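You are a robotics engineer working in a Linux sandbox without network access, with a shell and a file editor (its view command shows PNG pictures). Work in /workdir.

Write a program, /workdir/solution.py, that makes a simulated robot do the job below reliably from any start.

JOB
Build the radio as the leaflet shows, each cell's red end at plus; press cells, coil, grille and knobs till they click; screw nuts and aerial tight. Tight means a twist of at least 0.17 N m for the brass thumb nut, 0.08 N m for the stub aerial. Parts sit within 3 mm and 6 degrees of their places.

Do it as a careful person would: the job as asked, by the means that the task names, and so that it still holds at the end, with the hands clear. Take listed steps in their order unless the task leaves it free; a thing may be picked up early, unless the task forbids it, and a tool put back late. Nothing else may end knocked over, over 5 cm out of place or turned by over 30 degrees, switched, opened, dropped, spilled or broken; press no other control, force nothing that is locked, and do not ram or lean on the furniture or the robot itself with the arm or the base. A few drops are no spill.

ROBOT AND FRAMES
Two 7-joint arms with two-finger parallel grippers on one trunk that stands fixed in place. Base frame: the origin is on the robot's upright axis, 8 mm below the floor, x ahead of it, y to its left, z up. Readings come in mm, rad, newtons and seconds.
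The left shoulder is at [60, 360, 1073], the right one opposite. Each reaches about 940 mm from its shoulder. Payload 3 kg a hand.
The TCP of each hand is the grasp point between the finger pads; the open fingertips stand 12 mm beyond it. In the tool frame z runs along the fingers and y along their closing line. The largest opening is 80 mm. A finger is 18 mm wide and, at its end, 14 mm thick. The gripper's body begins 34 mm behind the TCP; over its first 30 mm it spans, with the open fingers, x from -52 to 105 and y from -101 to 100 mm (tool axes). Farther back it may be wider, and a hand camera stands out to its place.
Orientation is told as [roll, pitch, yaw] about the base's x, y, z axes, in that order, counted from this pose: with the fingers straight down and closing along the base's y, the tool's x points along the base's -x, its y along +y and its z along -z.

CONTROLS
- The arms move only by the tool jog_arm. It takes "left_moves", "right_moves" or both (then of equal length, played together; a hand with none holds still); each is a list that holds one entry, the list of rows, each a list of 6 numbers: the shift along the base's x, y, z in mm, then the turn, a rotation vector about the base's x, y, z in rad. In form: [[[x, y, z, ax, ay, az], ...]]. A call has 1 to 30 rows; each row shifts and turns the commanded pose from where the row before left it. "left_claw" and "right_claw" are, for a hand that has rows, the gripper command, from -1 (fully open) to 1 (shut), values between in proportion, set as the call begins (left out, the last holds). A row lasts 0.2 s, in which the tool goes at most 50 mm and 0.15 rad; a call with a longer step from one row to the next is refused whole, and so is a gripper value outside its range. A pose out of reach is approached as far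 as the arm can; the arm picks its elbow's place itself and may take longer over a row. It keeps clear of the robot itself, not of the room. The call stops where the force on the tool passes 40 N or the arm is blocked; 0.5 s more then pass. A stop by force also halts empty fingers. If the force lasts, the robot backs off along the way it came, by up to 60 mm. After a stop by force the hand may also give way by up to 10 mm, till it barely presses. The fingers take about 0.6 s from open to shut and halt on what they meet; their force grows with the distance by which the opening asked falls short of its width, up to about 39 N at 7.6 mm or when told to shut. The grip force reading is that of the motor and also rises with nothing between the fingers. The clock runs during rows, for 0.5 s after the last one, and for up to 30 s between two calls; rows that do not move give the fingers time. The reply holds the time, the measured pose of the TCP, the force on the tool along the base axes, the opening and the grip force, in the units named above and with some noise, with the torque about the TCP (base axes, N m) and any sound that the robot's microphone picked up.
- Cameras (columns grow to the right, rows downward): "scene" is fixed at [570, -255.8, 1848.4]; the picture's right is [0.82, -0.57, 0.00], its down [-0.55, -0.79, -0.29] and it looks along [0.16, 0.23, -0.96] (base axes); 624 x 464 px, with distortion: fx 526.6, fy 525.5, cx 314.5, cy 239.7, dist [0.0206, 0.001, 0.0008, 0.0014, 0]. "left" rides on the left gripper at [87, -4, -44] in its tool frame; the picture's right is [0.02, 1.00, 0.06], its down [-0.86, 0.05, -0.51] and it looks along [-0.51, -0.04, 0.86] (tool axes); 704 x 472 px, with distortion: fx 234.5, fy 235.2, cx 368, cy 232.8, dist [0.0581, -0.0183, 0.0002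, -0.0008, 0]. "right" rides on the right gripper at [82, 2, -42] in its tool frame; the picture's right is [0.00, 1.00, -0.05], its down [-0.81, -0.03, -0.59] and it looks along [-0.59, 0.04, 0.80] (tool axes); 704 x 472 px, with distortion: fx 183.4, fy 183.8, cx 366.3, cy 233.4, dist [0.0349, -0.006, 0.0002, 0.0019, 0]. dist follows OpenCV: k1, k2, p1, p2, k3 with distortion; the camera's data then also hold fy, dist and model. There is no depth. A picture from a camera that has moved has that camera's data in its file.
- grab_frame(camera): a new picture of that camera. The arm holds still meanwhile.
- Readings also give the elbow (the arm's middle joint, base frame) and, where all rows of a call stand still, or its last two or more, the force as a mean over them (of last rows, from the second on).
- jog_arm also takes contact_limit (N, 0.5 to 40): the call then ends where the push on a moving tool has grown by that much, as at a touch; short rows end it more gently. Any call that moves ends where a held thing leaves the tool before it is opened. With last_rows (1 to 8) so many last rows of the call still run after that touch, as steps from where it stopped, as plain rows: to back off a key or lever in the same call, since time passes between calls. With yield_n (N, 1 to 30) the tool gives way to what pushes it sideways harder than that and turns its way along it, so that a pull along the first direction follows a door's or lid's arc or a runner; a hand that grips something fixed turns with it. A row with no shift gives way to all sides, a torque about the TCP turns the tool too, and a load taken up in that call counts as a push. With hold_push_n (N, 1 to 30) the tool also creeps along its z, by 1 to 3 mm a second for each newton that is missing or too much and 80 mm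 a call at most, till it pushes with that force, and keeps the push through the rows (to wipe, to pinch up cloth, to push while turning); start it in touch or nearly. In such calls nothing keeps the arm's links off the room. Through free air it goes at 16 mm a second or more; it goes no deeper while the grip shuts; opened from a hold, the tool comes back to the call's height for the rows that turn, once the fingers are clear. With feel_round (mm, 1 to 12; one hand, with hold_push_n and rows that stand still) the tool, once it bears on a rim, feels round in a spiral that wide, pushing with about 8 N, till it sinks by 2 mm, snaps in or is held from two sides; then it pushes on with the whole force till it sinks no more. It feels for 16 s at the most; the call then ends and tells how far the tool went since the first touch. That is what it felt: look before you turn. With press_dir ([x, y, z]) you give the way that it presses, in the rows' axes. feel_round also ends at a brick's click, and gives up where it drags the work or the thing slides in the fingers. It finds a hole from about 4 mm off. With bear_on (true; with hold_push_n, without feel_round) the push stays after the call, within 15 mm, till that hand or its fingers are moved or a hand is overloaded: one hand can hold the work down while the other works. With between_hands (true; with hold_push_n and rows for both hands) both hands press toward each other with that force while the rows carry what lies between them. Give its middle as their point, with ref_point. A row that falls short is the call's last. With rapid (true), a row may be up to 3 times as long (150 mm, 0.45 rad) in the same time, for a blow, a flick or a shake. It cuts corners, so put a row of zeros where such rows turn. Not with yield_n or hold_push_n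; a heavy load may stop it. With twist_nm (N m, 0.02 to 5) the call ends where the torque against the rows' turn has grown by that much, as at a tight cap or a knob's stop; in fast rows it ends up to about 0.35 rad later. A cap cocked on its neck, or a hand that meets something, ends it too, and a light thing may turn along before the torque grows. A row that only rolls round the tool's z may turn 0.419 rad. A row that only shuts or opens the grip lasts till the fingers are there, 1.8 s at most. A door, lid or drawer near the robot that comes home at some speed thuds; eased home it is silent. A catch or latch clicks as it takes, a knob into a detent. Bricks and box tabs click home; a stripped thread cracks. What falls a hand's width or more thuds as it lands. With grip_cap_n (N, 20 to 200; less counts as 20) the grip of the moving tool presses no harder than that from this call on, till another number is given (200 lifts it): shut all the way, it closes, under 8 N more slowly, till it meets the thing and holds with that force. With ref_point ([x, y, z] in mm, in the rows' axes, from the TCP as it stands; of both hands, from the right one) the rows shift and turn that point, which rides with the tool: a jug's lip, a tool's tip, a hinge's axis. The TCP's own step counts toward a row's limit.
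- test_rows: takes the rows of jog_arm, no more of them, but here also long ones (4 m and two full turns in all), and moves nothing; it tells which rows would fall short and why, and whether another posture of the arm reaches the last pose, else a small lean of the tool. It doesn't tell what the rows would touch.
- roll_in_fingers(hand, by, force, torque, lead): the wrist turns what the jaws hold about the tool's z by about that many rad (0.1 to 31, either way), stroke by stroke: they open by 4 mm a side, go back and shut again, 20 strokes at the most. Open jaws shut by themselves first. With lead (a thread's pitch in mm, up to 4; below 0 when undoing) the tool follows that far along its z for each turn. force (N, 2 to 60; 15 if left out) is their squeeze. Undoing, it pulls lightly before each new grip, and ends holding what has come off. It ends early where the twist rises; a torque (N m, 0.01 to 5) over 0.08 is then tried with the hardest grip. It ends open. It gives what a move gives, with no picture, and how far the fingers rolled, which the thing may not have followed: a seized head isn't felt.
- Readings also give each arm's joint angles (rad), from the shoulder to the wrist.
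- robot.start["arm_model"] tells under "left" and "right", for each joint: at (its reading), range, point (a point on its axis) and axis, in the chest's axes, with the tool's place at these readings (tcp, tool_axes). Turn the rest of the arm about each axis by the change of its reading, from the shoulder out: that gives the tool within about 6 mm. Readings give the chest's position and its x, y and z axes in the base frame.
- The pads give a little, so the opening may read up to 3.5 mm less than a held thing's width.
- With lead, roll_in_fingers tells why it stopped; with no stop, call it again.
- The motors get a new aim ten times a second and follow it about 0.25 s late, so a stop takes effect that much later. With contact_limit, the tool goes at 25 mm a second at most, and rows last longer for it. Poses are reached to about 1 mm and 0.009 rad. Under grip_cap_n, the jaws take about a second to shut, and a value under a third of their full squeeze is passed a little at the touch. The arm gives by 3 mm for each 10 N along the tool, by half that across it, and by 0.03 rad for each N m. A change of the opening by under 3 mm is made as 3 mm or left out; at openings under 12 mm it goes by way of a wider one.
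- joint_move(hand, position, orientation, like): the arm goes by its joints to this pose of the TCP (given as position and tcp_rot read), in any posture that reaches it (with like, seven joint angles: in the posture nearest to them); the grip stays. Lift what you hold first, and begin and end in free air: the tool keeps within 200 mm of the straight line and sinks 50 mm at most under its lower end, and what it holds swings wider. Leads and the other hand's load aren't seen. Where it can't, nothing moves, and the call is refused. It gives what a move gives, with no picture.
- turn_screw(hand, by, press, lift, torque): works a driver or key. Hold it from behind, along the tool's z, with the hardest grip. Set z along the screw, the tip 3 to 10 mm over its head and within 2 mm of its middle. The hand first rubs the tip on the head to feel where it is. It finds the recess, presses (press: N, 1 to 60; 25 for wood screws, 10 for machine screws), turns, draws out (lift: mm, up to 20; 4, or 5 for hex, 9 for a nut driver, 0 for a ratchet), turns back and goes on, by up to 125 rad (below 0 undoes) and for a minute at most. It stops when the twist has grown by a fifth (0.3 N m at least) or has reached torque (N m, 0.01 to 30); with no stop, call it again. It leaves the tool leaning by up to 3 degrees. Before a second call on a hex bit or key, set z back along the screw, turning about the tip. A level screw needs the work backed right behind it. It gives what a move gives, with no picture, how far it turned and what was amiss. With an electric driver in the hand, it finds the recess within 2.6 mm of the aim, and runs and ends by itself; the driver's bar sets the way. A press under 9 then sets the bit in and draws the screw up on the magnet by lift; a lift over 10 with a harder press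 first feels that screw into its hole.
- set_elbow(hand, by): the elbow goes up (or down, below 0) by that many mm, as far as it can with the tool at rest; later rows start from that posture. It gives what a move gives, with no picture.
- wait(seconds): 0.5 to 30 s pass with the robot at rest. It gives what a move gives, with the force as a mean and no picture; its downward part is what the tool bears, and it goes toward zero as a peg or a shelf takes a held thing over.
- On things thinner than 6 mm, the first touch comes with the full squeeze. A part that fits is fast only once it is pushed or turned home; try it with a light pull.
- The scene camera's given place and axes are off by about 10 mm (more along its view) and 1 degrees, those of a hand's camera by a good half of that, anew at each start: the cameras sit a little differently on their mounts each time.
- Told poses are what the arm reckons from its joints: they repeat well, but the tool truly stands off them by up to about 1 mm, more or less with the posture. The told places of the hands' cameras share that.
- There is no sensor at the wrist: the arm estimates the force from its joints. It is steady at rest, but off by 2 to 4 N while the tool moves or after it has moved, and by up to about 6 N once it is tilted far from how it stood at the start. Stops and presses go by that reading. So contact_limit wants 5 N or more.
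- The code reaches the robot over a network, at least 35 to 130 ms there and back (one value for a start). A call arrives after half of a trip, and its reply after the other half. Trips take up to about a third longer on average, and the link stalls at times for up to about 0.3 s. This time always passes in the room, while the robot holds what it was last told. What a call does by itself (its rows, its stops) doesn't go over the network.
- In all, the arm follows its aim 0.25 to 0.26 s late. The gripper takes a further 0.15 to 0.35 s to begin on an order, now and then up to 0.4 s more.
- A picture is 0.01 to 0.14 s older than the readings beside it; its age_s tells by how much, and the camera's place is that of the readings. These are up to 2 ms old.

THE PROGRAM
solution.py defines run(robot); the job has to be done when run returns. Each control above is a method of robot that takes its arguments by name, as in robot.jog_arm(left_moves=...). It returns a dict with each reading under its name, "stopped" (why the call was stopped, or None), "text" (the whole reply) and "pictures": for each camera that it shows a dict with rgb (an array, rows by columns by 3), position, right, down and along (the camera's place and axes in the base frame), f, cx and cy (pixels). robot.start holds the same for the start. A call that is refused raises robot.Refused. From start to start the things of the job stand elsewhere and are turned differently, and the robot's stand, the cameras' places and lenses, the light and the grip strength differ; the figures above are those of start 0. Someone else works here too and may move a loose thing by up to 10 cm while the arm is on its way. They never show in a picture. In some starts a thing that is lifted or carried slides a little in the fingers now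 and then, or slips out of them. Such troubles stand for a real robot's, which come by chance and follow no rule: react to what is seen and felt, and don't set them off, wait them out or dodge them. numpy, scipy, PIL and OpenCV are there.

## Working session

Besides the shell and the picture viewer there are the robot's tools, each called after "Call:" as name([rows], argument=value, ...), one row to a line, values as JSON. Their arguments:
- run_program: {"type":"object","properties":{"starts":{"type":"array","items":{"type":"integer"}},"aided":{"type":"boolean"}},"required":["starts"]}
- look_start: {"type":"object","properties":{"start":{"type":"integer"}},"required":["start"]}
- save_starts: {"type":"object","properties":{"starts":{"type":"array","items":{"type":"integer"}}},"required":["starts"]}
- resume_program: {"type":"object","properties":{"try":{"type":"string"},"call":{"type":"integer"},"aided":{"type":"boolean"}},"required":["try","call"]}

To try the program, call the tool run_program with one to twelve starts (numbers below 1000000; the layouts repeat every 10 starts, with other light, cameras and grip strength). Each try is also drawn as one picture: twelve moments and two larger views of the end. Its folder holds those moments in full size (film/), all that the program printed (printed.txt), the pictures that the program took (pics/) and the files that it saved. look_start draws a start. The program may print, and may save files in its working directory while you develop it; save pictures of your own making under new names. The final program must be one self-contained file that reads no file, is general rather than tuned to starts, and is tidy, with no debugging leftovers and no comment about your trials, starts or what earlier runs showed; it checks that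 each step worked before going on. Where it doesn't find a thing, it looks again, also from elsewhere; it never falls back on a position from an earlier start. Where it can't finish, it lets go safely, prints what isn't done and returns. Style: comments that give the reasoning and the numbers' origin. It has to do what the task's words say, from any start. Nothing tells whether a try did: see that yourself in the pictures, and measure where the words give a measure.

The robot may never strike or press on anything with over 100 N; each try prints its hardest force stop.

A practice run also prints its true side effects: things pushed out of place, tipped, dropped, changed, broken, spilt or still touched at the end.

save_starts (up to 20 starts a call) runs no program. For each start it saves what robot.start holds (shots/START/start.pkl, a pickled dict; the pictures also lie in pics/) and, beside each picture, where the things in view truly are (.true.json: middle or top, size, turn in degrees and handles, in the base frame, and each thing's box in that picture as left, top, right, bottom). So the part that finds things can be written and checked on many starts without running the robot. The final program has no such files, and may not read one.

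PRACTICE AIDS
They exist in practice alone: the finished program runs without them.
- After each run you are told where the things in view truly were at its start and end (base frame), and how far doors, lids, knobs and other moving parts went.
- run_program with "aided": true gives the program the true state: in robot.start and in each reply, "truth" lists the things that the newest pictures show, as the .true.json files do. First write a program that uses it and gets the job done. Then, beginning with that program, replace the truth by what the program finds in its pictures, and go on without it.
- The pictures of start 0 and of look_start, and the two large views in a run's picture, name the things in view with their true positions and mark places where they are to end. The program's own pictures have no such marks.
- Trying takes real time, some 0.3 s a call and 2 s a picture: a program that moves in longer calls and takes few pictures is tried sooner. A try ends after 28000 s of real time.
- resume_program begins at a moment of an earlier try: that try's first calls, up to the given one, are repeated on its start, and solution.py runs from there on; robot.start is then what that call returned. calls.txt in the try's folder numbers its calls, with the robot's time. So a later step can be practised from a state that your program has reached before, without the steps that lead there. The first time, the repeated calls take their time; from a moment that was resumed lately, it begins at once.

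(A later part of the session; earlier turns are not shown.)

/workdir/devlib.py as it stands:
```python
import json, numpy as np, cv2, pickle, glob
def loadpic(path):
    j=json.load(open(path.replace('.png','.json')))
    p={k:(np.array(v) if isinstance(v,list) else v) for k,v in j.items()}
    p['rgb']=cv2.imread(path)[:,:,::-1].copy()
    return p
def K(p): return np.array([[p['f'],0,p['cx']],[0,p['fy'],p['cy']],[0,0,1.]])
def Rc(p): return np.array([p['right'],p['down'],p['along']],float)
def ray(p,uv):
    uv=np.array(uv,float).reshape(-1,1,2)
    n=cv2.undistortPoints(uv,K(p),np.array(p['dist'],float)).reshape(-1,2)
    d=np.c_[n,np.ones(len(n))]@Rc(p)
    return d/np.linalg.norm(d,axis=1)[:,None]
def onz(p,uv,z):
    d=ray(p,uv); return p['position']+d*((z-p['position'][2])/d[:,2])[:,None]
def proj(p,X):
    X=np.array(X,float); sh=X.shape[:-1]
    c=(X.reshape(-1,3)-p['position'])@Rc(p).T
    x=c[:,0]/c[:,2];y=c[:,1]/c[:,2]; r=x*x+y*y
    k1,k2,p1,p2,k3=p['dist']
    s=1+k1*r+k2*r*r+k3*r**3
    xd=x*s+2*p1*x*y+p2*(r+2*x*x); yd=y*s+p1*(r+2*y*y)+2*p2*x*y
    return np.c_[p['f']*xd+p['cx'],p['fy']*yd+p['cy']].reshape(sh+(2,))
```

```bash
cd /workdir && cat src/p6_hands.py
```

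```text
# ---------------------------------------------------------------- handling

PARKED = {hand: tool_pose((600, 600 * side, 980), 0) for hand, side in SIDE.items()}
OTHER = {"left": "right", "right": "left"}
ALL_ROUND = np.arange(24) * np.pi / 12
LENGTHWISE, CROSSWISE = (0, np.pi), (np.pi / 2, -np.pi / 2)
TIP = 12.0  # the fingertips stand this far beyond the TCP
PLAY = 12.0  # the fingers come down this much wider than the part
# How each part is held to be fitted: (the TCP in the part's frame, headings, the part's width).
# The heights keep the fingertips off the bench and the seat, and the hand's body, 34 mm behind
# the TCP, over the posts, the shafts and the aerial.
BOARD_GRIP = [((0, 0, 23), LENGTHWISE + CROSSWISE, 18)]
GRIPS = {
    "coil": [((0, 0, 6.5), LENGTHWISE, 15.3)],
    "cell": [((0, 0, 5.5), LENGTHWISE, 17.3)],
    "choke": [((x, 0, 26), LENGTHWISE, 24) for x in (-4, 4)] + [((0, 0, 26), CROSSWISE, 28)],
    "speaker": [((0, 0, 28), ALL_ROUND, 56)],
    "blue board": BOARD_GRIP,
    "green board": BOARD_GRIP,
    "front": [((0, 20, 42), LENGTHWISE, 24)],
    "nut": [((0, 0, 15), ALL_ROUND, 25)],
    "grille": [((0, 0, 19), ALL_ROUND, 56)],
    "red knob": [((0, 0, 16), ALL_ROUND, 24)],
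    "white knob": [((0, 0, 16), ALL_ROUND, 32)],
    "aerial": [((0, 0, 44), ALL_ROUND, 11.5)],
}
# Where a part can be pinched to move it, however it lies: (the point between the pads, headings, width).
BOARD_PINCH = [((0, 0, 17), LENGTHWISE + CROSSWISE, 18), ((0, 0, 35), ALL_ROUND, 6)]
PINCHES = {
    "coil": [((0, 0, 0), LENGTHWISE, 15.3), ((0, 0, 0), CROSSWISE, 52)],
    "cell": [((x, 0, 0), LENGTHWISE, 17.3) for x in range(-24, 25, 8)] + [((0, 0, 0), CROSSWISE, 65)],
    "choke": [way for side in (-7, 0, 7) for z in (6, 13, 19)
              for way in (((side, 0, z), LENGTHWISE, 24), ((0, side, z), CROSSWISE, 28))],
    "speaker": [((0, 0, 24), ALL_ROUND, 56), ((0, 0, 7), ALL_ROUND, 27)],
    "blue board": BOARD_PINCH,
    "green board": BOARD_PINCH,
    "front": [((0, 20, 38), LENGTHWISE, 24)],
    "nut": [((0, 0, z), ALL_ROUND, 25) for z in (8, 12)],
    "grille": [((0, 0, 10), ALL_ROUND, 56)],
    "red knob": [((0, 0, z), ALL_ROUND, 23.5) for z in (7, 13)],
    "white knob": [((0, 0, z), ALL_ROUND, 31.5) for z in (7, 13)],
    "aerial": [((0, 0, 34), ALL_ROUND, 11.5), ((0, 0, 52), ALL_ROUND, 11.5)],
}
# Leaning outward by 0.8 rad, the fingers reach 90 mm further. Beyond 1 rad the wrist meets the bench.
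STEEPEST = 1.01
# Views of a place from all round: (turn from the arm's bearing, lean, mm back, mm up).
ALL_ROUND_VIEWS = ((0, 0.5, 60, 115), (1.3, -0.1, 0, 130), (-1.3, -0.1, 0, 130), (-2.7, -0.35, -10, 130))

Grip = collections.namedtuple("Grip", "hand local width play", defaults=[PLAY])  # local: the tool in the part's frame


def grips_for(hand, ways, leans=(0,)):
    return [Grip(hand, tool_pose(point, heading, lean), width)
            for point, headings, width in ways for heading in headings for lean in leans]


@functools.cache
def hand_corners(opening):
    return np.vstack([apply(solid.pose, solid.rim(level, 12)[0]) for solid in whole_hand(opening) for level in (0, 1)])


def cheapest(options, cost):
    """The option of the least cost and that cost; None if all are infinite."""
    costs = [cost(option) for option in options]
    return (options[int(np.argmin(costs))], min(costs)) if min(costs, default=np.inf) < np.inf else (None, np.inf)


class Hands:
    """What the hands can do with a thing."""

    def __init__(self, robot):
        self.arms = Arms(robot)
        self.bench = Bench(self.arms)
        self.held = {hand: None for hand in SIDE}
        self.held_opening = {}
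        self.home = {}  # for each kind, where such a part last stood on the bench

    # ---- choosing poses

    def room(self, hand, tool, opening, cloud):
        """How far the hand stays from the cloud and, counted fivefold, from the bench."""
        over_bench = apply(tool, hand_corners(round(opening)))[:, 2].min() - self.bench.level
        room = clearance(whole_hand(opening), tool, cloud, min(12, 5 * over_bench)) if over_bench > 0 else 0
        if room > 0 and tool[2, 2] > -0.95:  # a leaning hand brings the wrist's housing down
            wrist = wrist_of(hand, tool)
            for middle in wrist + np.outer((-45, 0, 45), unit(np.cross(tool[:3, 2], wrist - tool[:3, 3]))):
                room = min(room, length(cloud - middle).min(initial=middle[2] - self.bench.level) - WRIST_RADIUS)
        return room

    def cost(self, hand, tool, opening, cloud, stretch=EASY_STRETCH):
        """How awkward a pose is; infinite where it can't be taken."""
        room = self.room(hand, tool, opening, cloud) if in_reach(hand, tool, stretch) else 0
        if room < 0.1:
            return np.inf
        crowded = 10 - clearance(whole_hand(opening), tool, self.bench.clutter, 10)
        return (12 / (room + 0.5) + 0.3 * crowded + max(0, stretch_of(hand, tool) - 690) / 8
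                + 0.1 * twist_of(hand, tool) ** 2)

    def taking_cost(self, grip, pose, cloud, stretch=EASY_STRETCH):
        return self.cost(grip.hand, pose @ grip.local, min(grip.width + grip.play, 80), cloud, stretch)

    # ---- getting about

    def go(self, hand, *goals, **options):
        stop = self.arms.move(hand, *goals, **options)
        if stop and "left the tool" in stop:
            self.held_opening[hand] = np.inf
        if stop:
            raise Trouble(f"the {hand} arm was stopped: {stop}")

    def is_clear(self, hand, tool, cloud):
        """Whether the hand and its load may pass here. The arm lags, and a load may slide down."""
        load = self.held[hand]
        if self.room(hand, tool, self.arms.opening(hand), cloud) < 10:
            return False
        return not load or (clearance(load.solids, tool @ load.local, cloud, 14) >= 14 and
                            heights_of(load.kind, tool @ load.local).min() > self.bench.level + 14)

    def travel(self, hand, goal):
        """Goes to goal over everything, and no higher than that takes, so that a slip does little harm."""
        self.park(OTHER[hand], goal)
        arms, cloud = self.arms, np.vstack([self.bench.cloud(self.held[hand]), self.bench.clutter])
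        start = arms.aim[hand]
        if length(goal[:2, 3] - start[:2, 3]) < 6 and length(turn_between(start, goal)) < 0.1:
            return self.go(hand, goal)
        path, heights = [start] + path_between(hand, start, goal, 12, 0.1), []
        for pose in path:
            lift = next((lift for lift in range(0, 200, 8) if self.is_clear(hand, raised(pose, lift), cloud)), 200)
            heights.append(pose[2, 3] + lift)
        # Rising begins and sinking ends 36 mm wide of what is in the way, at a slope of 1 at most.
        steps = np.abs(np.arange(len(path))[:, None] - np.arange(len(path)))
        lifts = np.array(heights) - [pose[2, 3] for pose in path]
        heights = np.where(lifts > 0, heights - 12 * np.maximum(steps - 3, 0), 0).max(1)
        path = [within_reach(hand, raised(pose, max(0, height - pose[2, 3])), FULL_STRETCH)
                for pose, height in zip(path, heights)]
        for leg in (path[:1], path[2:-1:2] + path[-1:], [goal]):
            if length(leg[-1][:3, 3] - arms.aim[hand][:3, 3]) > 0.5 or len(leg) > 1:
                self.go(hand, *leg, swing=0.145)

    def park(self, hand, unless=None):
        """Takes the hand out of the way; with unless, only if the other isn't on its way to park."""
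        if unless is not PARKED[OTHER[hand]] and length(self.arms.aim[hand][:3, 3] - PARKED[hand][:3, 3]) > 20:
            self.travel(hand, PARKED[hand])

    def look_from(self, hand, tool):
        self.travel(hand, within_reach(hand, tool))
        return self.bench.look(hand)

    def look_round(self, hand, place, higher=0):
        views = []
        for turn, lean, back, up in ALL_ROUND_VIEWS:
            heading = bearing(hand, place) + SIDE[hand] * turn
            tool = within_reach(hand, tool_pose(apply(flat(*place, heading), (-back, 0, up + higher)), heading, lean))
            while clearance(whole_hand(80), tool, self.bench.clutter) < 15:
                tool = frame((-10, 0, 10)) @ tool
            views.append(self.look_from(hand, tool))
        return views

    def find_at(self, kind, place):
        """Looks from all round for a part that lies near this place at any tilt. Returns whether it does."""
        bench = self.bench
        views = self.look_round(min(SIDE, key=lambda hand: length(place - SHOULDER[hand])), place, 25)
        pose, quality = best_tumbled(views, kind, tumbled_poses(views, kind, place, 90, 24))
        if quality > SURE:
            thing = Thing(kind, pose)
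            if not bench.is_tumbled(thing):
                thing.put(flat(*pose[:3, 3], yaw_of(pose)))
            bench.things.append(thing)
        return quality > SURE

    def lower(self, hand, depth, step=1.5):
        """Goes straight down by depth or till it touches. Returns whether it touched."""
        stop = self.arms.move(hand, raised(self.arms.aim[hand], -depth), step=step, contact_limit=6)
        if stop and "as much as was asked" not in stop:
            raise Trouble(f"the {hand} arm was stopped: {stop}")
        return bool(stop)

    def push(self, hand, force, rows=6, **options):
        """Presses straight down with this force for a few still rows."""
        return self.arms.jog(hand, [self.arms.aim[hand]] * rows, hold_push_n=force, press_dir=[0, 0, -1], **options)

    # ---- taking and leaving

    def approach(self, thing, grip):
        """Measures the thing from close by, ending with the fingers just over it."""
        arms, bench, hand = self.arms, self.bench, grip.hand
        tips = apply(thing.pose @ grip.local, hand_corners(round(grip.width)))[:, 2].min()
        over = 25 if thing.outline.radius > 100 else max(20, heights_of(thing.kind, thing.pose).max() - tips + 8)
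        views = []
        for height, reach in ((over + 70, 6), (over, 2)):
            self.travel(hand, within_reach(hand, withdrawn(thing.pose @ grip.local, height), FULL_STRETCH))
            if not views and abs(arms.opening(hand) - min(grip.width + 30, 80)) > 4:
                arms.set_opening(hand, grip.width + 30)
            views.append(bench.look(hand))
            if not bench.refit(views[-1:], thing, reach):
                self.lose(thing)
        bench.refit(views, thing, 0)

    def lose(self, thing):
        if thing.kind != "back":
            self.bench.strike_off(thing)
        raise Trouble(f"the {thing.kind} isn't where it was")

    def pinch(self, thing, grip):
        """Brings the fingers down round the thing and shuts them."""
        arms, hand = self.arms, grip.hand
        self.approach(thing, grip)
        goal = thing.pose @ grip.local
        arms.set_opening(hand, grip.width + grip.play)
        self.go(hand, within_reach(hand, withdrawn(goal, arms.aim[hand][2, 3] - goal[2, 3]), FULL_STRETCH))
        # A touch within 3.5 mm of the goal is the bench, whose height is known to about 1 mm.
        if arms.move(hand, goal, step=4, contact_limit=7) and arms.pose(hand)[2, 3] > goal[2, 3] + 3.5:
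            raise Trouble(f"the fingers met something on the way down to the {thing.kind}")
        arms.settle(hand, raised(goal, max(0, arms.aim[hand][2, 3] - goal[2, 3])), 0.7)
        held = arms.set_opening(hand, 0)
        # The pads give, so the opening reads up to 3.5 mm less than the width.
        if not max(grip.width - 4, 1) < held < grip.width + 2:
            arms.set_opening(hand, grip.width + grip.play)
            raise Trouble(f"the fingers shut to {held} mm on the {thing.kind}")

    def take(self, thing, grip):
        self.pinch(thing, grip)
        if not self.bench.is_tumbled(thing):
            self.home[thing.kind] = thing.pose
        # The fingers bring the thing to their middle and square to their faces.
        local = inv(grip.local)
        local[[0, 2], 3] = (inv(self.arms.pose(grip.hand)) @ thing.pose)[[0, 2], 3]
        thing.local, thing.carrier = local, functools.partial(self.arms.pose, grip.hand)
        self.held[grip.hand], self.held_opening[grip.hand] = thing, self.arms.opening(grip.hand)

    def has_slipped(self, hand):
        """Whether the fingers have shut further, as they do when the thing has left them."""
        return self.arms.opening(hand) < 0.6 * self.held_opening[hand]

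    def check_hold(self, hand, view):
        """Measures how the thing sits in the fingers, where it may have slid down."""
        thing, level = self.held[hand], flat(*view.tool[:3, 3], heading_of(view.tool))
        if self.has_slipped(hand):
            raise Trouble(f"the {thing.kind} has slipped out of the fingers")
        fits = [fit_model([view], thing.solids, raised(thing.pose, -slid), ranges, spreads, thing, level)
                for slid, ranges, spreads in ((0, (), (0.4, 0.3, 0.4, 0.01, 0.002, 0.005)),
                                              (5, (1.5, 0, 7), (0.5, 0.3, 5, 0.01, 0.002, 0.01)),
                                              (4, (4, 0, 7, 0, 0, 0.25), (4, 0.5, 5, 0.02, 0.01, 0.2)))]
        # The simplest account of the picture wins unless another fits clearly better.
        pose, _ = fits[int(np.argmax([support - 0.04 * i for i, (_, support) in enumerate(fits)]))]
        thing.put(pose, thing.carrier)

    def release(self, hand, play, carrier=None):
        thing, pose = self.held[hand], self.held[hand].pose
        self.arms.set_opening(hand, self.arms.opening(hand) + play)
        self.held[hand] = None
        thing.put(pose, carrier)

    def leaving(self, kind, grip, upright):
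        """The pose nearest to this upright one that the grip can leave a part in, at most 3 mm over the bench."""
        wanted = upright @ grip.local
        for lean in np.linspace(np.clip(lean_of(wanted), -STEEPEST, STEEPEST), 0, 15):
            tool = tool_pose(wanted[:3, 3], heading_of(wanted), lean)
            pose = tool @ inv(grip.local)
            foot = heights_of(kind, pose).min()
            drop = max(0, foot + 1.5 - apply(tool, hand_corners(round(grip.width)))[:, 2].min())
            if drop < 3:
                break
        return raised(pose, self.bench.level - foot + drop)

    def set_down(self, hand, pose):
        """Stands the held thing on the bench."""
        thing, arms = self.held[hand], self.arms

        def goal():
            grip = Grip(hand, inv(thing.local), arms.opening(hand))
            return self.leaving(thing.kind, grip, pose) @ grip.local

        self.travel(hand, raised(goal(), 16))
        self.check_hold(hand, self.bench.look(hand))
        self.go(hand, raised(goal(), 8))
        self.lower(hand, 10, 2)
        self.release(hand, PLAY)
        tipped = tilt_of(thing.pose) > 0.1
        thing.put(flat(*thing.place[:2], pose[2, 3], yaw_of(thing.pose)))
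        self.go(hand, within_reach(hand, raised(arms.aim[hand], thing.outline.height + 10), FULL_STRETCH), step=20)
        if tipped:  # it has still had to fall onto its foot, or onto its side
            self.bench.strike_off(thing)
            self.find_at(thing.kind, self.bench.last_seen[thing.kind])

    def put_back(self, hand):
        """Stands the held thing where it was taken from, or on a free spot."""
        thing = self.held[hand]
        pose = self.resting_place(thing, Grip(hand, inv(thing.local), self.arms.opening(hand)), list(SIDE), [])
        if pose is None:
            raise Trouble(f"there is no room to put the {thing.kind} down")
        self.set_down(hand, pose)

    # ---- making room

    def handling_grips(self, thing):
        """Grips by which a thing can be moved and stood upright, or more nearly so; the best first."""
        kind, cloud, options, found = thing.kind, self.bench.cloud(), [], []
        for point, headings, width in PINCHES[kind]:
            for pinch in grips_for(None, [(point, headings, width)], np.arange(-31, 32) * 0.1):
                tool = thing.pose @ pinch.local
                lean, slope = lean_of(tool), abs(tool[2, 1])
                # A round part always offers a level closing line.
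                if abs(lean) > STEEPEST or slope > (0.2 if len(headings) > 4 else 0.6):
                    continue
                cost = (2 * abs(lean) + 3 * slope + 6 * max(0, abs(lean_of(pinch.local) + 0.2) - 0.7)
                        + length(point - thing.outline.middle) / 15 + (abs(width - GRIPS[kind][0][2]) > 5))
                hands = [hand for hand in SIDE if in_reach(hand, raised(tool, 10), FULL_STRETCH + 4)]
                # Rising keeps the tips off the ground; 2 mm short of the tips, the pads still hold.
                for rise, aside in itertools.product((3, 7, 10), (0, -5, 5)):
                    local = inv(thing.pose) @ raised(tool, rise) @ frame((aside, 0, 0))
                    if abs(apply(inv(local), point)[0]) < 7.5:
                        options += [(cost + 0.025 * rise ** 2 + 0.3 * abs(aside) + 1.5 * (play < PLAY),
                                     Grip(hand, local, width, play)) for hand in hands for play in (PLAY, 4)]
        near, enough = cloud[length(cloud - apply(thing.pose, thing.outline.middle)) < 60], collections.Counter()
        for cost, grip in sorted(options, key=lambda option: option[0]):
            if enough[grip.hand] < 25 and clearance(
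                    gripper(round(grip.width + grip.play)), thing.pose @ grip.local, near, 1) > 0:
                cost += 0.5 * self.taking_cost(grip, thing.pose, cloud, FULL_STRETCH)
                if cost < np.inf:
                    tilt = tilt_of(self.leaving(kind, grip, np.eye(4)))
                    found.append((cost + 8 * tilt, grip))
                    enough[grip.hand] += 1 if tilt < 0.4 else 0.1
        return [grip for _, grip in sorted(found, key=lambda option: option[0])]

    def free_spots(self, thing, keep_out):
        """Places for the thing on the bare bench, the near and roomy ones first."""
        spots = np.array([(x, y, self.bench.level + REST.get(thing.kind, 0))
                          for x in range(480, 860, 15) for y in range(-420, 421, 15)])
        taken = [(other.kind, other.pose) for other in self.bench.things if other is not thing] + keep_out
        room = np.min([gap(kind, pose, spots) for kind, pose in taken] + [self.bench.bare_round(spots)], 0)
        room -= length(thing.outline.size) if not thing.outline.is_round else thing.outline.size[0]
        order = np.argsort(length(spots - thing.place) - 8 * np.minimum(room, 35))
        return spots[order][room[order] > 12]

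    def shift(self, thing, hands, keep_out=()):
        """Moves a thing to where one of these hands can take it upright."""
        grips = self.handling_grips(thing)
        best = [[grip for grip in grips if grip.hand == hand][:2] for hand in SIDE]
        for grip in [grip for grip in grips if any(grip is other for other in sum(best, []))]:
            pose = self.resting_place(thing, grip, hands, list(keep_out))
            if pose is not None:
                self.take(thing, grip)
                return self.set_down(grip.hand, pose)
        raise Trouble(f"there is no way to move the {thing.kind}")

    def resting_place(self, thing, grip, hands, keep_out):
        """A pose on the bench that this grip can leave the thing in, and one of hands take it from."""
        cloud = self.bench.cloud(thing)
        later = [way for hand in hands for way in grips_for(hand, GRIPS[thing.kind])]
        spots = [spot for spot in self.free_spots(thing, keep_out)
                 if any(in_reach(hand, tool_pose(spot, 0), EASY_STRETCH - 12) for hand in hands)
                 and stretch_of(grip.hand, tool_pose(spot, 0)) < EASY_STRETCH + 60 * abs(lean_of(grip.local))]
        yaw = heading_of(thing.pose @ grip.local) - heading_of(grip.local)
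        poses = [flat(*spot, yaw + turn) for spot in spots[:60] for turn in (0, 0.8, -0.8, 1.6, -1.6)]
        if self.bench.is_tumbled(thing) and thing.kind in self.home and not keep_out:
            poses.insert(0, self.home[thing.kind])
        for pose in poses:
            left = self.leaving(thing.kind, grip, pose)
            if (clearance(thing.solids, left, cloud) > 3 and self.taking_cost(grip._replace(play=PLAY), left, cloud) < 5
                    and any(self.taking_cost(way, pose, cloud) < 3.5 for way in later[::1 + len(later) // 12])):
                return pose
        return None
```

```bash
cd /workdir && cat src/p7_job.py
```

```text
# ---------------------------------------------------------------- setting up the bench

# (place, lean) for the left hand; the right mirrors it.
OVERVIEW = (((600, 285, 970), -0.25), ((770, 270, 980), 0), ((620, 40, 1000), 0))
# What one overview doesn't show is looked for from other places: (shift, heading).
OTHER_PLACES = (((0, 0, 0), 0.0), ((-30, -70, -50), 0.5), ((30, 60, -60), -0.5))
LID = RIM + FACE + 0.6  # the front shell's face over the back shell's underside
# The leaflet's steps: the part and its seat in the back shell; the heights over that seat, felt
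# by touch, at which it first meets its guides and at which it rests in them; what makes it fast.
Step = collections.namedtuple("Step", "kind seat entry rests finish")
STEPS = (
    [Step("coil", flat(*COIL_AT, 19.6), 10, 3, "press")]
    + [Step("cell", flat(CELL_X, y, 20.7), 13, 6.6, "press") for y in CELL_ROWS]
    + [Step("choke", flat(*CHOKE_AT, 4.3), 7, 0, None), Step("speaker", flat(*SPEAKER_AT, 12), 5, 0, None)]
    + [Step(kind, flat(*SHAFTS[kind], 7.5), 8, 0, None) for kind in ("green board", "blue board")]
    + [Step("front", flat(0, 0, RIM + 0.6), 42, 0, None)]
    + [Step("nut", flat(*post, LID + 0.3), 13, 7, "screw") for post in POSTS]
    + [Step("grille", flat(*SPEAKER_AT, LID - 2.5), 4, 1.2, "press")]
    + [Step(knob, flat(*SHAFTS[board], LID + 1.5), 13, 1.2, "press")
       for knob, board in (("red knob", "blue board"), ("white knob", "green board"))]
    + [Step("aerial", flat(*AERIAL_AT, LID + 2), 8, 3, "screw")]
)
# The fingers pinch the back shell's wall at one of these places to draw it along.
WALL_GRIPS = ([((x, y, 20.5), LENGTHWISE, 3.6) for x in (-70, -40, -10, 20, 45, 75) for y in (-68.2, 68.2)]
              + [((x, 0, 20.5), CROSSWISE, 3.6) for x in (-118.2, 118.2)])


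def between(start, end, count):
    """Level poses from start to end."""
    turn = wrap(yaw_of(end) - yaw_of(start))
    return [flat(*(start[:3, 3] + share * (end[:3, 3] - start[:3, 3])), yaw_of(start) + share * turn)
            for share in np.linspace(0, 1, count)]


class Workshop(Hands):
    """Finds the kit and brings the two shells within reach."""

    def __init__(self, robot):
        super().__init__(robot)
        self.todo = list(STEPS)

    @property
    def back(self):
        return self.bench.things[0]

    @property
    def cover(self):
        """The shell by which the radio shows."""
        return next((thing for thing in self.bench.things if thing.kind == "front" and thing.fitted), self.back)

    def on_radio(self):
        return self.back.pose

    # ---- getting to know the bench

    def overview(self, round_):
        shift, heading = OTHER_PLACES[round_ % len(OTHER_PLACES)]
        return {hand: [self.look_from(hand, tool_pose(np.add(place, shift) * (1, side, 1), heading * side, lean))
                       for place, lean in OVERVIEW] for hand, side in SIDE.items()}

    def survey(self, round_):
        """Finds the back shell, calibrates both cameras on it, and then finds the other parts."""
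        bench, views = self.bench, self.overview(round_)
        for hand in SIDE:
            bench.learn_colour(views[hand])
        every = views["left"] + views["right"]
        shells = dict.fromkeys(SIDE, self.find_shell(every, "back", 0))
        for hand in ("right", "left"):
            shells[hand], close = self.learn_lens(hand, views[hand][-1], shells["right"])
        # The arms' readings differ by about 1 mm; the shell gives them a common frame.
        middle = (shells["left"][:3, 3] + shells["right"][:3, 3]) / 2
        if length(shells["left"][:3, 3] - middle) > 3:
            raise Trouble("the two hands see the back shell in different places")
        shell = flat(*middle, yaw_of(shells["left"]))
        self.todo = [self.towards_plus(step, close, shells["left"]) for step in self.todo]
        for hand in SIDE:
            self.arms.rebase(hand, shells[hand][:3, 3] - middle, views[hand])
        bench.level, bench.things = middle[2], [Thing("back", shell)]
        bench.review(every)
        bench.map_ground(every)
        if bench.missing():
            self.take_stock(1)

    def find_shell(self, views, kind, height):
        """The pose of a shell that stands this high over the bench."""
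        poses = Ground(views, *WORK_AREA, self.bench.level + height, 8).likely_poses(kind, 1)
        if not poses:
            raise Trouble(f"the {kind} shell isn't to be seen")
        return poses[0]

    def learn_lens(self, hand, overview, shell):
        """Calibrates a hand's camera on the back shell. Returns the shell's pose and the views."""
        views, lens = [overview] + self.look_round(hand, shell[:3, 3]), self.arms.lenses[hand]
        for _ in range(3):
            mount, shell, support = calibrate(views, shell)
            lens.mount = lens.mount @ mount
        if support < 0.6:  # a true fit finds about 0.8 of the edges
            lens.mount = np.eye(4)
            raise Trouble(f"the {hand} camera's pictures of the back shell don't agree")
        return shell, views

    @staticmethod
    def towards_plus(step, views, shell):
        """Turns a cell's seat so that its red end lies at the label's plus, which stands on red."""
        if step.kind != "cell":
            return step
        field = np.array([(x, y, FLOOR - step.seat[2, 3]) for x in range(3, 15) for y in range(-6, 7)])
        seats = [step.seat @ flat(0, 0, 0, turn) for turn in LENGTHWISE]
        reds = [sum(shows(view.paints_at(apply(shell @ seat, field)), "red").sum() for view in views)
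                for seat in seats]
        return step._replace(seat=seats[int(np.argmax(reds))])

    def take_stock(self, round_):
        """Looks over the whole bench again, after something wasn't as expected."""
        bench, views = self.bench, sum(self.overview(round_).values(), [])
        if "front" not in bench.missing():  # else it may have fallen onto the radio and hide it
            self.find_radio(views)
        # From afar, a part on its side can pass for an upright one, so each find is looked at closely.
        finds = bench.review(views)
        for thing in finds:
            bench.things.remove(thing)
        for kind in bench.missing():
            places = [np.r_[thing.place[:2], bench.level] for thing in finds if thing.kind == kind]
            places += [bench.last_seen.pop(kind)] if kind in bench.last_seen else []
            if not any(self.find_at(kind, place) for place in places):
                any(self.find_at(kind, place) for place in bench.stray_patches(views, kind, 2))
        bench.map_ground(views)

    def find_radio(self, views):
        try:
            self.measure_radio(views, 6)
        except Trouble:
            cover = self.cover
            pose = self.find_shell(views, cover.kind, cover.place[2] - self.bench.level)
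            # Nobody turns it half round, so of its two ways the one nearer the last is taken.
            yaw = yaw_of(cover.pose) + wrap(yaw_of(pose) - yaw_of(cover.pose), np.pi)
            self.back.put(flat(*pose[:2, 3], self.back.place[2], yaw))
            self.measure_radio(views, 12)

    def measure_radio(self, views, reach):
        """Measures where the radio stands, by whichever shell is on top."""
        cover = self.cover
        pose, support = fit_model(self.bench.furnish(views), cover.solids, cover.pose, (reach, reach, 0, reach / 150),
                                  (reach, reach, 0.5, reach / 150), cover)
        if support < 0.45:
            raise Trouble("the radio isn't where it was")
        self.back.put(pose @ inv(cover.pose) @ self.back.pose)

    # ---- bringing the shells within reach

    def in_the_way(self, shell, goal):
        """The loose things that the shell would sweep on its way to goal."""
        sweep = between(shell.pose, goal, 6)[1:]
        loose = [thing for thing in self.bench.things if thing is not shell and not thing.carrier]
        return [thing for thing in loose if length(thing.place - goal[:3, 3]) < 500 and
                min(gap(shell.kind, pose, footprint(thing.kind, thing.pose)).min() for pose in sweep) <
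                min(12, gap(shell.kind, shell.pose, footprint(thing.kind, thing.pose)).min() - 1)]

    def clear_the_way(self, shell, goals, cost):
        """Picks the best goal for a shell and moves small parts out of its way. Returns the goal."""
        def total(goal):
            if cost(goal) == np.inf or self.bench.bare_round(footprint(shell.kind, goal)).min() < 10:
                return np.inf
            things = self.in_the_way(shell, goal)
            return (cost(goal) + length(goal[:3, 3] - shell.place) / 150
                    + sum(np.inf if thing.outline.radius > 100 else 1.5 for thing in things))

        goal, _ = cheapest(goals, total)
        if goal is None:
            raise Trouble(f"there is no place within reach for the {shell.kind} shell")
        for thing in self.in_the_way(shell, goal):
            self.shift(thing, self.hands_for(thing, goal if shell is self.back else self.back.pose),
                       [(shell.kind, pose) for pose in between(shell.pose, goal, 6)])
        return goal

    def hands_for(self, thing, radio):
        """The hands that reach a place of such a part, with the radio at this pose."""
        seats = [(radio @ step.seat)[:3, 3] + UP * 15 for step in self.todo if step.kind == thing.kind]
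        return [hand for hand in SIDE if any(
            stretch_of(hand, tool_pose(seat, 0)) < EASY_STRETCH - 6 for seat in seats)] or list(SIDE)

    def reach_cost(self, radio):
        """Counts the places that only the hand on the far side from their part can serve."""
        cost = 0
        for step in self.todo:
            tool = tool_pose((radio @ step.seat)[:3, 3] + UP * 15, 0)
            hands = [hand for hand in SIDE if stretch_of(hand, tool) < EASY_STRETCH - 10]
            parts = self.bench.loose(step.kind)
            served = any(stretch_of(hand, tool_pose(part.place, 0)) < EASY_STRETCH or part.place[1] * SIDE[hand] > 0
                         for hand in hands for part in parts) or not parts
            cost += np.inf if not hands or step.kind == "front" and not served else 0 if served else 1.5
        return cost

    def place_radio(self):
        """Draws the back shell to where the hands reach all its places with the fingers down."""
        back = self.back
        square = yaw_of(back.pose) - wrap(yaw_of(back.pose) - np.pi / 2, np.pi)
        goals = [back.pose] + [flat(x, y, back.place[2], yaw) for x in range(590, 730, 12)
                               for y in range(-90, 91, 15) for yaw in (yaw_of(back.pose), square)]
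        goal = self.clear_the_way(back, goals, self.reach_cost)
        if goal is not goals[0]:
            grips = [grip for hand in SIDE for grip in grips_for(hand, WALL_GRIPS)]
            grip = self.sliding_grip(back, goal, grips)
            self.pinch(back, grip)
            start, tool = back.pose, self.arms.aim[grip.hand]
            self.go(grip.hand, goal @ inv(start) @ tool, step=10, swing=0.05)
            back.put(goal)
            self.arms.set_opening(grip.hand, PLAY)
            self.go(grip.hand, raised(self.arms.aim[grip.hand], 60))
            self.measure_radio([self.bench.look(grip.hand)], 8)

    def sliding_grip(self, shell, goal, grips):
        """The grip that suits the whole way. Drawn from beside its middle, a shell would swing round."""
        cloud, others, way = self.bench.cloud(), self.bench.cloud(shell), goal[:3, 3] - shell.place

        def cost(grip):
            lever = abs(np.cross(way, (shell.pose @ grip.local)[:3, 3] - shell.place)[2]) / (length(way) + 10)
            return lever / 12 + self.taking_cost(grip, shell.pose, cloud, FULL_STRETCH) + sum(
                self.taking_cost(grip, pose, others, FULL_STRETCH) for pose in between(shell.pose, goal, 4)[1:])

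        grip, _ = cheapest(grips, cost)
        if not grip:
            raise Trouble(f"no hand can draw the {shell.kind} shell along")
        return grip

    def draw_front(self, front, hands):
        """Draws the front shell nearer with the fingertips on its face."""
        grips = [grip for hand in hands for grip in grips_for(hand, GRIPS["front"])]
        goals = [frame((x, y, 0)) @ front.pose for x in range(-220, 1, 15) for y in range(-90, 151, 20)]
        goal = self.clear_the_way(front, goals, lambda goal: 0 if any(
            in_reach(grip.hand, goal @ grip.local, EASY_STRETCH - 14) for grip in grips) else np.inf)
        # The fingertips bear 30 mm ahead of the middle, so that the shell trails straight.
        ahead = 30 * unit(inv(front.pose)[:3, :3] @ (goal[:3, 3] - front.place))
        ways = [((ahead[0], min(ahead[1], -15), FACE + TIP + 8), ALL_ROUND, 40)]
        grips = [grip for hand in SIDE for grip in grips_for(hand, ways, (0, 0.3, -0.3, -0.55))]
        grip = self.sliding_grip(front, goal, grips)
        hand, arms = grip.hand, self.arms
        self.approach(front, grip)
        self.go(hand, front.pose @ grip.local)
        if not self.lower(hand, 14):
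            raise Trouble("the fingertips found no front shell under them")
        start = arms.aim[hand]
        self.go(hand, frame(goal[:3, 3] - front.place) @ start, step=8, hold_push_n=6, press_dir=[0, 0, -1])
        front.put(frame(np.r_[arms.pose(hand)[:2, 3] - start[:2, 3], 0]) @ front.pose)
        self.go(hand, raised(arms.aim[hand], 90))
        if not self.bench.refit([self.bench.look(hand)], front, 20):
            self.lose(front)
```

```bash
cd /workdir && cat src/p8_build.py; cat ed.py eng.py show.py
```

```text
# ---------------------------------------------------------------- building

# A part that doesn't go in is lifted and tried again a little aside, since rubbing it round
# would drag the light radio along. The tightest holes leave about 0.7 mm of play.
ASIDE = [np.zeros(3)] * 2 + [radius * np.array([np.cos(angle), np.sin(angle), 0])
                             for radius in (0.9, 1.8) for angle in np.arange(5) * 0.8 * np.pi + radius]
PITCH = 1.0  # of both threads
# What counts as tight (N m), and the twist asked for: nearly twice that, as the arm only estimates it.
TWISTS = {"nut": (0.17, 0.3), "aerial": (0.08, 0.15)}
ATTEMPTS = 7


def seat_turns(kind):
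    """The turns about its upright that leave a part as it was."""
    return ALL_ROUND if OUTLINES[kind].is_round else LENGTHWISE if kind in ("coil", "choke") else (0,)


class Builder(Workshop):
    """Builds the radio, step by step."""

    # ---- taking up a part

    def seating(self, step, grip, cloud):
        """The best of the part's equal poses in its seat for this grip, and its cost."""
        lift = 0 if step.finish == "screw" else step.rests
        return cheapest([step.seat @ flat(0, 0, 0, turn) for turn in seat_turns(step.kind)], lambda seat: self.cost(
            grip.hand, raised(self.back.pose @ seat @ grip.local, lift), grip.width + 2, cloud))

    def plan(self, step, thing):
        """The best grip that serves both to take and to fit the part, and the hands that reach its seat."""
        cloud, options, hands = self.bench.cloud(thing), [], []
        for hand in SIDE:
            grips = grips_for(hand, GRIPS[step.kind])
            # A round part can be seated with any heading, whichever it was taken with.
            seats = [self.seating(step, grip, cloud)[1] for grip in (grips[:1] if thing.outline.is_round else grips)]
            hands += [hand] if min(seats) < np.inf else []
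            options += zip(grips, itertools.cycle(seats))
        best, cost = cheapest(options, lambda option: option[1] + (
            option[1] < np.inf and self.taking_cost(option[0], thing.pose, cloud)))
        # A part with hardly room for the fingers beside it is better moved first.
        return best[0] if best and cost - best[1] < 8 else None, cost, hands

    def choose(self, step):
        """A part for this step and a grip, after bringing the part to where it can be taken."""
        for _ in range(6):
            parts = self.bench.loose(step.kind)
            if not parts:
                raise Trouble(f"the {step.kind} isn't to be seen")
            # Whatever has fallen is stood on the bench first, since it may lie in the way.
            fallen = [thing for thing in self.bench.things[1:] if not thing.fitted and self.bench.is_tumbled(thing)]
            if fallen:
                self.shift(fallen[0], self.hands_for(fallen[0], self.back.pose))
                continue
            thing, grip, _, hands = min(((thing, *self.plan(step, thing)) for thing in parts), key=lambda plan: plan[2])
            if grip:
                return thing, grip
            if not hands:
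                self.place_radio()
            elif step.kind == "front":
                self.draw_front(thing, hands)
            else:
                self.shift(thing, hands)
        raise Trouble(f"the {step.kind} can't be taken where it lies")

    def check_inside(self, hand):
        """Before the radio is shut, checks that the parts that merely lie in it are still in their places."""
        views = [self.look_from(hand, tool_pose(self.back.place + UP * 150, bearing(hand, self.back.place) + turn))
                 for turn in (-0.7, 0.7)]
        self.measure_radio(views, 5)
        for thing in [thing for thing in self.bench.things if thing.fitted and not thing.fitted.finish]:
            seat = thing.local
            if not self.measure_seated(views, thing, seat, 0) or self.height_over(thing, seat) > 2.5:
                self.todo.insert(0, thing.fitted)
                self.lose(thing)
            thing.local = seat

    def already_in(self, step):
        """A part that rests in this step's guides, as after a slip right over them, and a grip for it."""
        for thing, turn in itertools.product(self.bench.loose(step.kind), seat_turns(step.kind)):
            off = inv(self.back.pose @ step.seat @ flat(0, 0, 0, turn)) @ thing.pose
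            askew = tilt_of(off) if thing.outline.is_round else length(turn_between(np.eye(4), off))
            if length(off[:2, 3]) < 2 and off[2, 3] < step.rests + 2 and askew < 0.07:
                cloud = self.bench.cloud(thing)
                grips = [grip for hand in SIDE for grip in grips_for(hand, GRIPS[step.kind])]
                grip, _ = cheapest(grips, lambda grip: self.cost(grip.hand, thing.pose @ grip.local, grip.width, cloud))
                if grip:
                    return thing, grip, step.seat @ flat(0, 0, 0, turn)
        return None

    # ---- putting it in

    def height_over(self, thing, seat):
        return thing.place[2] - (self.back.pose @ seat)[2, 3]

    def insert(self, step, thing, hand, seat):
        """Lowers the held part until it rests in its guides."""
        arms = self.arms
        for aside in ASIDE:
            self.travel(hand, raised(self.back.pose @ seat @ inv(thing.local), step.entry + 14))
            view = self.bench.look(hand)
            self.check_hold(hand, view)
            if step.kind != "front":  # that hides the radio, which was measured just before
                self.measure_radio([view], 4)
            goal = frame(aside + UP * (step.entry + 2.5)) @ self.back.pose @ seat @ inv(thing.local)
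            self.go(hand, goal, step=6)
            arms.settle(hand, goal)
            self.lower(hand, step.entry - step.rests + 4)
            self.push(hand, 6)
            if step.finish == "screw":
                # Turned back a little under a push, a thread's mouth settles onto the stud.
                turns = [arms.aim[hand] @ frame(turn=(0, 0, -angle)) for angle in (0.13, 0.26, 0.39, 0.26, 0.13, 0, 0, 0)]
                arms.jog(hand, turns, hold_push_n=9, press_dir=[0, 0, -1])
            # Heights are known to about 1 mm, and a part that has missed its guides stands 4 mm higher.
            if self.height_over(thing, seat) < step.rests + 2.3 and not self.has_slipped(hand):
                return
            self.go(hand, raised(arms.aim[hand], step.entry + 6 - min(self.height_over(thing, seat), step.entry)), step=6)
        raise Trouble(f"the {step.kind} doesn't go into its place")

    def press(self, thing, hand):
        """Presses the part with the shut fingertips, ever harder, until it is heard to snap home."""
        arms, top = self.arms, thing.outline.middle[2] + thing.outline.height / 2
        above = tool_pose(thing.place + UP * (top + TIP + 6), heading_of(arms.aim[hand]))
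        self.go(hand, raised(arms.aim[hand], above[2, 3] - arms.aim[hand][2, 3]), above, step=10)
        if not arms.snaps:
            arms.set_opening(hand, 0)
            self.lower(hand, 20)
        # Push fits take 5 to about 25 N. The force reading may be 4 N off, so the last steps go on
        # past the control's 30 N by the arm's give, about 2.5 N each.
        for force in (12, 18, 24, 30, None, None):
            if not arms.snaps and force:
                self.push(hand, force, rows=8)
            elif not arms.snaps:
                self.push(hand, 30, rows=3)
                arms.jog(hand, [raised(arms.aim[hand], -3)] * 3)
        if not arms.snaps:
            raise Trouble(f"the {thing.kind} doesn't click")

    def screw(self, thing, hand, seat, grip):
        """Turns the part down its thread until it is tight."""
        arms, (tight, twist) = self.arms, TWISTS[thing.kind]
        heading, before = heading_of(arms.aim[hand]), self.height_over(thing, seat)
        self.held[hand] = None
        thing.put(thing.pose, self.on_radio)
        for _ in range(8):
            # The hand follows the pitch blindly, so it is given no more turns than leave the fingertips free.
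            turns = np.clip(self.height_over(thing, seat) / PITCH + 1, 1.5, 3)
            stop = arms.roll(hand, by=float(2 * np.pi * turns), lead=PITCH, torque=twist)
            self.go(hand, tool_pose(arms.aim[hand][:3, 3], heading))
            view = self.bench.look(hand)
            self.measure_radio([view], 3)
            if not self.measure_seated([view], thing, seat, max(0, self.height_over(thing, seat) - turns * PITCH / 2)):
                self.lose(thing)
            height = self.height_over(thing, seat)
            reached = re.search(r"at about ([\d.]+) N m", stop)
            if height < 2 and ("torque asked" in stop or reached and float(reached[1]) > 1.4 * tight):
                return
            if height > 2 and height > before - 0.7:
                raise Trouble(f"the {thing.kind} doesn't run down its thread")
            before = height
            goal = tool_pose(thing.place + UP * grip.local[2, 3], heading)
            self.go(hand, goal)
            arms.settle(hand, goal)
        raise Trouble(f"the {thing.kind} doesn't get tight")

    def measure_seated(self, views, thing, seat, height):
        """Measures how high a part stands in its seat, beginning at height. Returns whether it is there."""
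        tip = 1e-6 if thing.outline.is_round else 0.01
        pose, support = fit_model(views, thing.solids, raised(self.back.pose @ seat, height), (0, 0, 4),
                                  (0.5, 0.5, 4, tip), thing)
        if support > 0.35:
            thing.put(pose, self.on_radio)
        return support > 0.35

    def bring(self, step):
        """Takes a part for this step and lowers it into its guides."""
        thing, grip = self.choose(step)
        if step.kind == "front":
            self.check_inside(grip.hand)
        seat, _ = self.seating(step, grip, self.bench.cloud(thing))
        if seat is None:
            raise Trouble(f"the hand doesn't reach the place of the {step.kind}")
        self.take(thing, grip)
        self.arms.snaps = 0
        self.insert(step, thing, grip.hand, seat)
        if step.finish != "screw":
            self.release(grip.hand, 4 if step.kind == "cell" else 6, self.on_radio)  # the cells lie close together
        return thing, grip, seat

    def fit(self, step):
        found = self.already_in(step)
        thing, grip, seat = found or self.bring(step)
        hand = grip.hand
        if found:
            (self.take if step.finish == "screw" else self.approach)(thing, grip)
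        if step.finish == "screw":
            self.screw(thing, hand, seat, grip)
        elif step.finish == "press":
            self.press(thing, hand)
        self.go(hand, within_reach(hand, raised(self.arms.aim[hand], 65), FULL_STRETCH))
        if not step.finish and (not self.measure_seated([self.bench.look(hand)], thing, seat, 0)
                                or self.height_over(thing, seat) > 2.5):
            self.lose(thing)
        thing.put(self.back.pose @ seat, self.on_radio)
        thing.fitted, self.arms.snaps = step, 0

    # ---- the whole job

    def let_go(self):
        """Puts down what the hands hold and lifts them clear."""
        for hand in SIDE:
            thing = self.held[hand]
            if thing and self.has_slipped(hand):
                self.held[hand] = None
                # The hand runs on by some 45 mm before the slip is noticed.
                self.bench.strike_off(thing, 45 * unit(self.home.get(thing.kind, thing.pose)[:3, 3] - thing.place))
            elif thing:
                self.put_back(hand)
            if self.arms.aim[hand][2, 3] < self.bench.level + 130:
                if self.arms.state[hand + "_grip_force"] > 10:
                    self.arms.set_opening(hand, self.arms.opening(hand) + 6)
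                lift = self.bench.level + 130 - self.arms.aim[hand][2, 3]
                self.arms.move(hand, within_reach(hand, raised(self.arms.aim[hand], lift), FULL_STRETCH), step=20)

    def attempt(self, action):
        """Tries an action several times, clearing up and looking again in between."""
        for round_ in range(ATTEMPTS):
            try:
                if round_:
                    self.let_go()
                if round_ and self.bench.things:
                    self.take_stock(round_ - 1)
                return action(round_)
            except (Trouble, self.arms.robot.Refused) as trouble:
                print(f"Trying again: {trouble}.")
        raise Trouble("no attempt worked")

    def build(self):
        self.attempt(self.survey)
        self.attempt(lambda _: self.place_radio())
        while self.todo:
            self.attempt(lambda _: self.fit(self.todo[0]))
            self.todo.pop(0)


def run(robot):
    builder = Builder(robot)
    for part in (builder.build, builder.let_go, lambda: [builder.park(hand) for hand in SIDE]):
        try:
            part()
        except (Trouble, robot.Refused) as trouble:
            print(f"Given up: {trouble}.")
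    print("Not fitted: " + ", ".join(step.kind for step in builder.todo) if builder.todo else "The radio is built.")
def sub(p,a,b,cnt=1):
    p='/workdir/'+p; s=open(p).read(); assert a in s,(p,a); open(p,'w').write(s.replace(a,b,cnt))
def between(p,a,b,new):
    p='/workdir/'+p; s=open(p).read(); i=s.index(a); j=s.index(b,i) if b else len(s); open(p,'w').write(s[:i]+new+s[j:])
import glob,json,os,copy
_src=''.join(open(f).read() for f in sorted(glob.glob('/workdir/src/p[1-9]*.py')))
exec(compile(_src,'src','exec'))
import devlib
R0=np.diag([-1.,1,-1])
@functools.cache
def told_mount(start,h):
    import pickle
    d=pickle.load(open(f'/workdir/shots/{start}/start.pkl','rb'))
    T=frame(d[h+'_position']);T[:3,:3]=Rotation.from_euler('xyz',d[h+'_tcp_rot']).as_matrix()@R0
    return View(d['pictures'][h],Lens(),T,80).on_tool
def loadview(path,start,mounts,opening=80):
    h=path[:-4].split('_')[-1]; p=devlib.loadpic(path)
    v=View(p,mounts[h],np.eye(4),opening); v.hand=h; v.tool=v.on_tool@inv(told_mount(start,h)); v.on_tool=told_mount(start,h); v.name=path.split('/')[-1][:-4]; return v
def draw(v,items,scale=3,pad=25,rot=True):
    """items: list of (solids,pose); crop round them"""
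    v=copy.copy(v); v.others=[o for o in v.others if not any(np.allclose(o[2],p) for _,p in items)]
    px=[Outline(v,s,p).pixels(inv(v.camera)@p) for s,p in items]; A=np.vstack(px)
    if not len(A): A=np.array([[300,200],[400,300.]])
    lo=np.maximum(A.min(0)-pad,0).astype(int);hi=np.minimum(A.max(0)+pad,v.shape).astype(int)
    im=np.clip(v.image[lo[1]:hi[1],lo[0]:hi[0],::-1]*1.25,0,255).astype(np.uint8)
    if scale>20: scale=scale/max(hi-lo)
    im=cv2.resize(im,None,fx=scale,fy=scale,interpolation=cv2.INTER_CUBIC)
    for q in np.vstack(px):
        c=((q-lo+.5)*scale-.5); cv2.circle(im,tuple((c*16).astype(int)),12,(0,255,255),-1,cv2.LINE_AA,4)
    return cv2.rotate(im,cv2.ROTATE_180) if rot else im
def runviews(run,only=None):
    """views of a run by call number, with bench things as they were"""
    import pickle
    d=glob.glob(f'/workdir/runs/{run}*')[0]; P=[p for p in sorted(glob.glob(d+'/pics/*.png'),key=lambda p:int(p.split('/')[-1].split('_')[0])) if not p.split('/')[-1].startswith('000_')]
    K=sorted(glob.glob(d+'/view*.pkl')); P=P[len(P)-len(K):]; out={}
    for p,k in zip(P,K):
        n=int(k[-8:-4])
        if only is not None and n not in only: continue
        m=pickle.load(open(k,'rb')); L=Lens(); L.mount=m['mount']; L.bench_colour=m['colour']; L.bias=m.get('bias',np.zeros(3))
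        v=View(devlib.loadpic(p),L,m['tool'],m['opening']); v.hand=m['hand']; v.level=m['level']; v.path=p
        v.things=[]
        for kind,pose,f,held in m['things']:
            t=Thing(kind,pose); t.fitted=f; t.held=held; v.things.append(t)
        v.others=[(t,t.solids,t.pose) for t in v.things]; out[n]=v
    return out
class _FakeRobot:
    start={h+k:v for h in SIDE for k,v in (('_position',[450,470*SIDE[h],1020]),('_tcp_rot',[0,0,0]),('_opening',80))}
def snapB(run,n):
    import pickle
    d=pickle.load(open(glob.glob(f'/workdir/runs/{run}*/snap{n:04d}.pkl')[0],'rb')); B=Builder(_FakeRobot()); b=B.bench
    B.arms.aim=d['aim']; b.level=d['level']; b.clutter=d['clutter']; b.bare=d['bare']; b.ground=Ground([],*WORK_AREA,b.level,5)
    for k,p,f in d['things']:
        t=Thing(k,p); b.things.append(t)
        if f and k!='back': t.fitted=Step(*f); t.put(p,lambda: b.things[0].pose)
    B.todo=[Step(*s) for s in d['todo']]; B.home=d.get('home',{})
    return B
from eng import *; from mont import mont; import sys
def show(run,ns,kinds=None,size=640,cols=3,raw=False,pad=25):
    V=runviews(run); ims=[]
    for n in ns:
        k=min(V,key=lambda m:abs(m-n)); v=V[k]
        if raw or not v.things: im=cv2.rotate(cv2.imread(v.path),cv2.ROTATE_180); im=cv2.resize(im,None,fx=size/704,fy=size/704,interpolation=cv2.INTER_CUBIC)
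        else: im=draw(v,[(t.solids,t.pose) for t in v.things if (t.kind in kinds if kinds else t.held or t.fitted or t.kind=='back')],size,pad)
        cv2.putText(im,str(k),(3,16),0,.6,(0,255,255),2); ims.append(im)
    mont(ims,cols,1,rot=False)
if __name__=='__main__':
    a=sys.argv; o=dict(x.split('=') for x in a[2:] if '=' in x)
    show(a[1],[int(x) for x in a[2:] if '=' not in x],o['k'].split(',') if 'k' in o else None,int(o.get('s',640)),int(o.get('c',3)),'raw' in o,int(o.get('p',25)))
```

```bash
cd /workdir && cp -r src src_ctx5 && ls runs | tail -14 && for d in runs/022*; do echo == $d; cat $d/printed.txt | cut -c1-150 | head -24; done
```

```text
019_start3
020_start0
020_start1
021_start2
021_start4
021_start6
022_start0
022_start3
022_start4
022_start5
022_start6
022_start7
022_start8
022_start9
== runs/022_start0
[194] Trying again: the speaker isn't where it was.
[622] Trying again: the radio isn't where it was.
[650] Trying again: the aerial isn't where it was.
[701] The radio is built.
== runs/022_start3
[255] Trying again: the cell can't be taken where it lies.
[387] Trying again: the cell can't be taken where it lies.
[495] Trying again: the cell has slipped out of the fingers.
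[643] Trying again: the cell can't be taken where it lies.
[776] Trying again: the cell can't be taken where it lies.
[905] Trying again: the cell can't be taken where it lies.
[1036] Trying again: the cell can't be taken where it lies.
[1036] Given up: no attempt worked.
[1038] Not fitted: cell, choke, speaker, green board, blue board, front, nut, nut, grille, red knob, white knob, aerial
== runs/022_start4
[380] Trying again: the front isn't where it was.
[429] Trying again: the front isn't where it was.
[464] Trying again: the front isn't where it was.
[508] Trying again: the front isn't where it was.
[627] Trying again: the nut isn't where it was.
[667] Trying again: the nut isn't where it was.
[707] Trying again: the nut isn't where it was.
[826] Trying again: the radio isn't where it was.
[872] Trying again: the radio isn't where it was.
[1066] Trying again: the aerial isn't where it was.
[1171] Trying again: the aerial doesn't get tight.
[1215] Trying again: the aerial isn't where it was.
[1320] Trying again: the aerial doesn't get tight.
[1358] Trying again: the aerial isn't where it was.
[1464] Trying again: the aerial doesn't get tight.
[1507] Trying again: the aerial isn't where it was.
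[1507] Given up: no attempt worked.
[1510] Not fitted: aerial
== runs/022_start5
[179] Trying again: the left arm was stopped: stopped in row 4 (left hand): the held thing left the tool; the commanded pose is now the measured one.
[248] Trying again: the choke isn't where it was.
[549] Trying again: the nut isn't where it was.
[591] Trying again: the nut isn't where it was.
[633] Trying again: the nut isn't where it was.
[675] Trying again: the nut isn't where it was.
[717] Trying again: the nut isn't where it was.
[759] Trying again: the nut isn't where it was.
[801] Trying again: the nut isn't where it was.
[801] Given up: no attempt worked.
[803] Not fitted: nut, grille, red knob, white knob, aerial
== runs/022_start6
[215] Trying again: the cell can't be taken where it lies.
[349] Trying again: the cell can't be taken where it lies.
[483] Trying again: the cell can't be taken where it lies.
[615] Trying again: the cell can't be taken where it lies.
[748] Trying again: the cell can't be taken where it lies.
[879] Trying again: the cell can't be taken where it lies.
[1014] Trying again: the cell can't be taken where it lies.
[1014] Given up: no attempt worked.
[1016] Not fitted: cell, choke, speaker, green board, blue board, front, nut, nut, grille, red knob, white knob, aerial
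== runs/022_start7
[220] Trying again: the cell isn't where it was.
[689] Trying again: the white knob isn't where it was.
[833] Trying again: the aerial isn't where it was.
[917] The radio is built.
== runs/022_start8
[574] Trying again: the radio isn't where it was.
[600] Trying again: the aerial isn't where it was.
[697] The radio is built.
== runs/022_start9
[280] Trying again: there is no place within reach for the front shell.
[300] Trying again: there is no place within reach for the front shell.
[320] Trying again: there is no place within reach for the front shell.
[340] Trying again: there is no place within reach for the front shell.
[360] Trying again: there is no place within reach for the front shell.
[380] Trying again: there is no place within reach for the front shell.
[400] Trying again: there is no place within reach for the front shell.
[400] Given up: no attempt worked.
[401] Not fitted: front, nut, nut, grille, red knob, white knob, aerial
```

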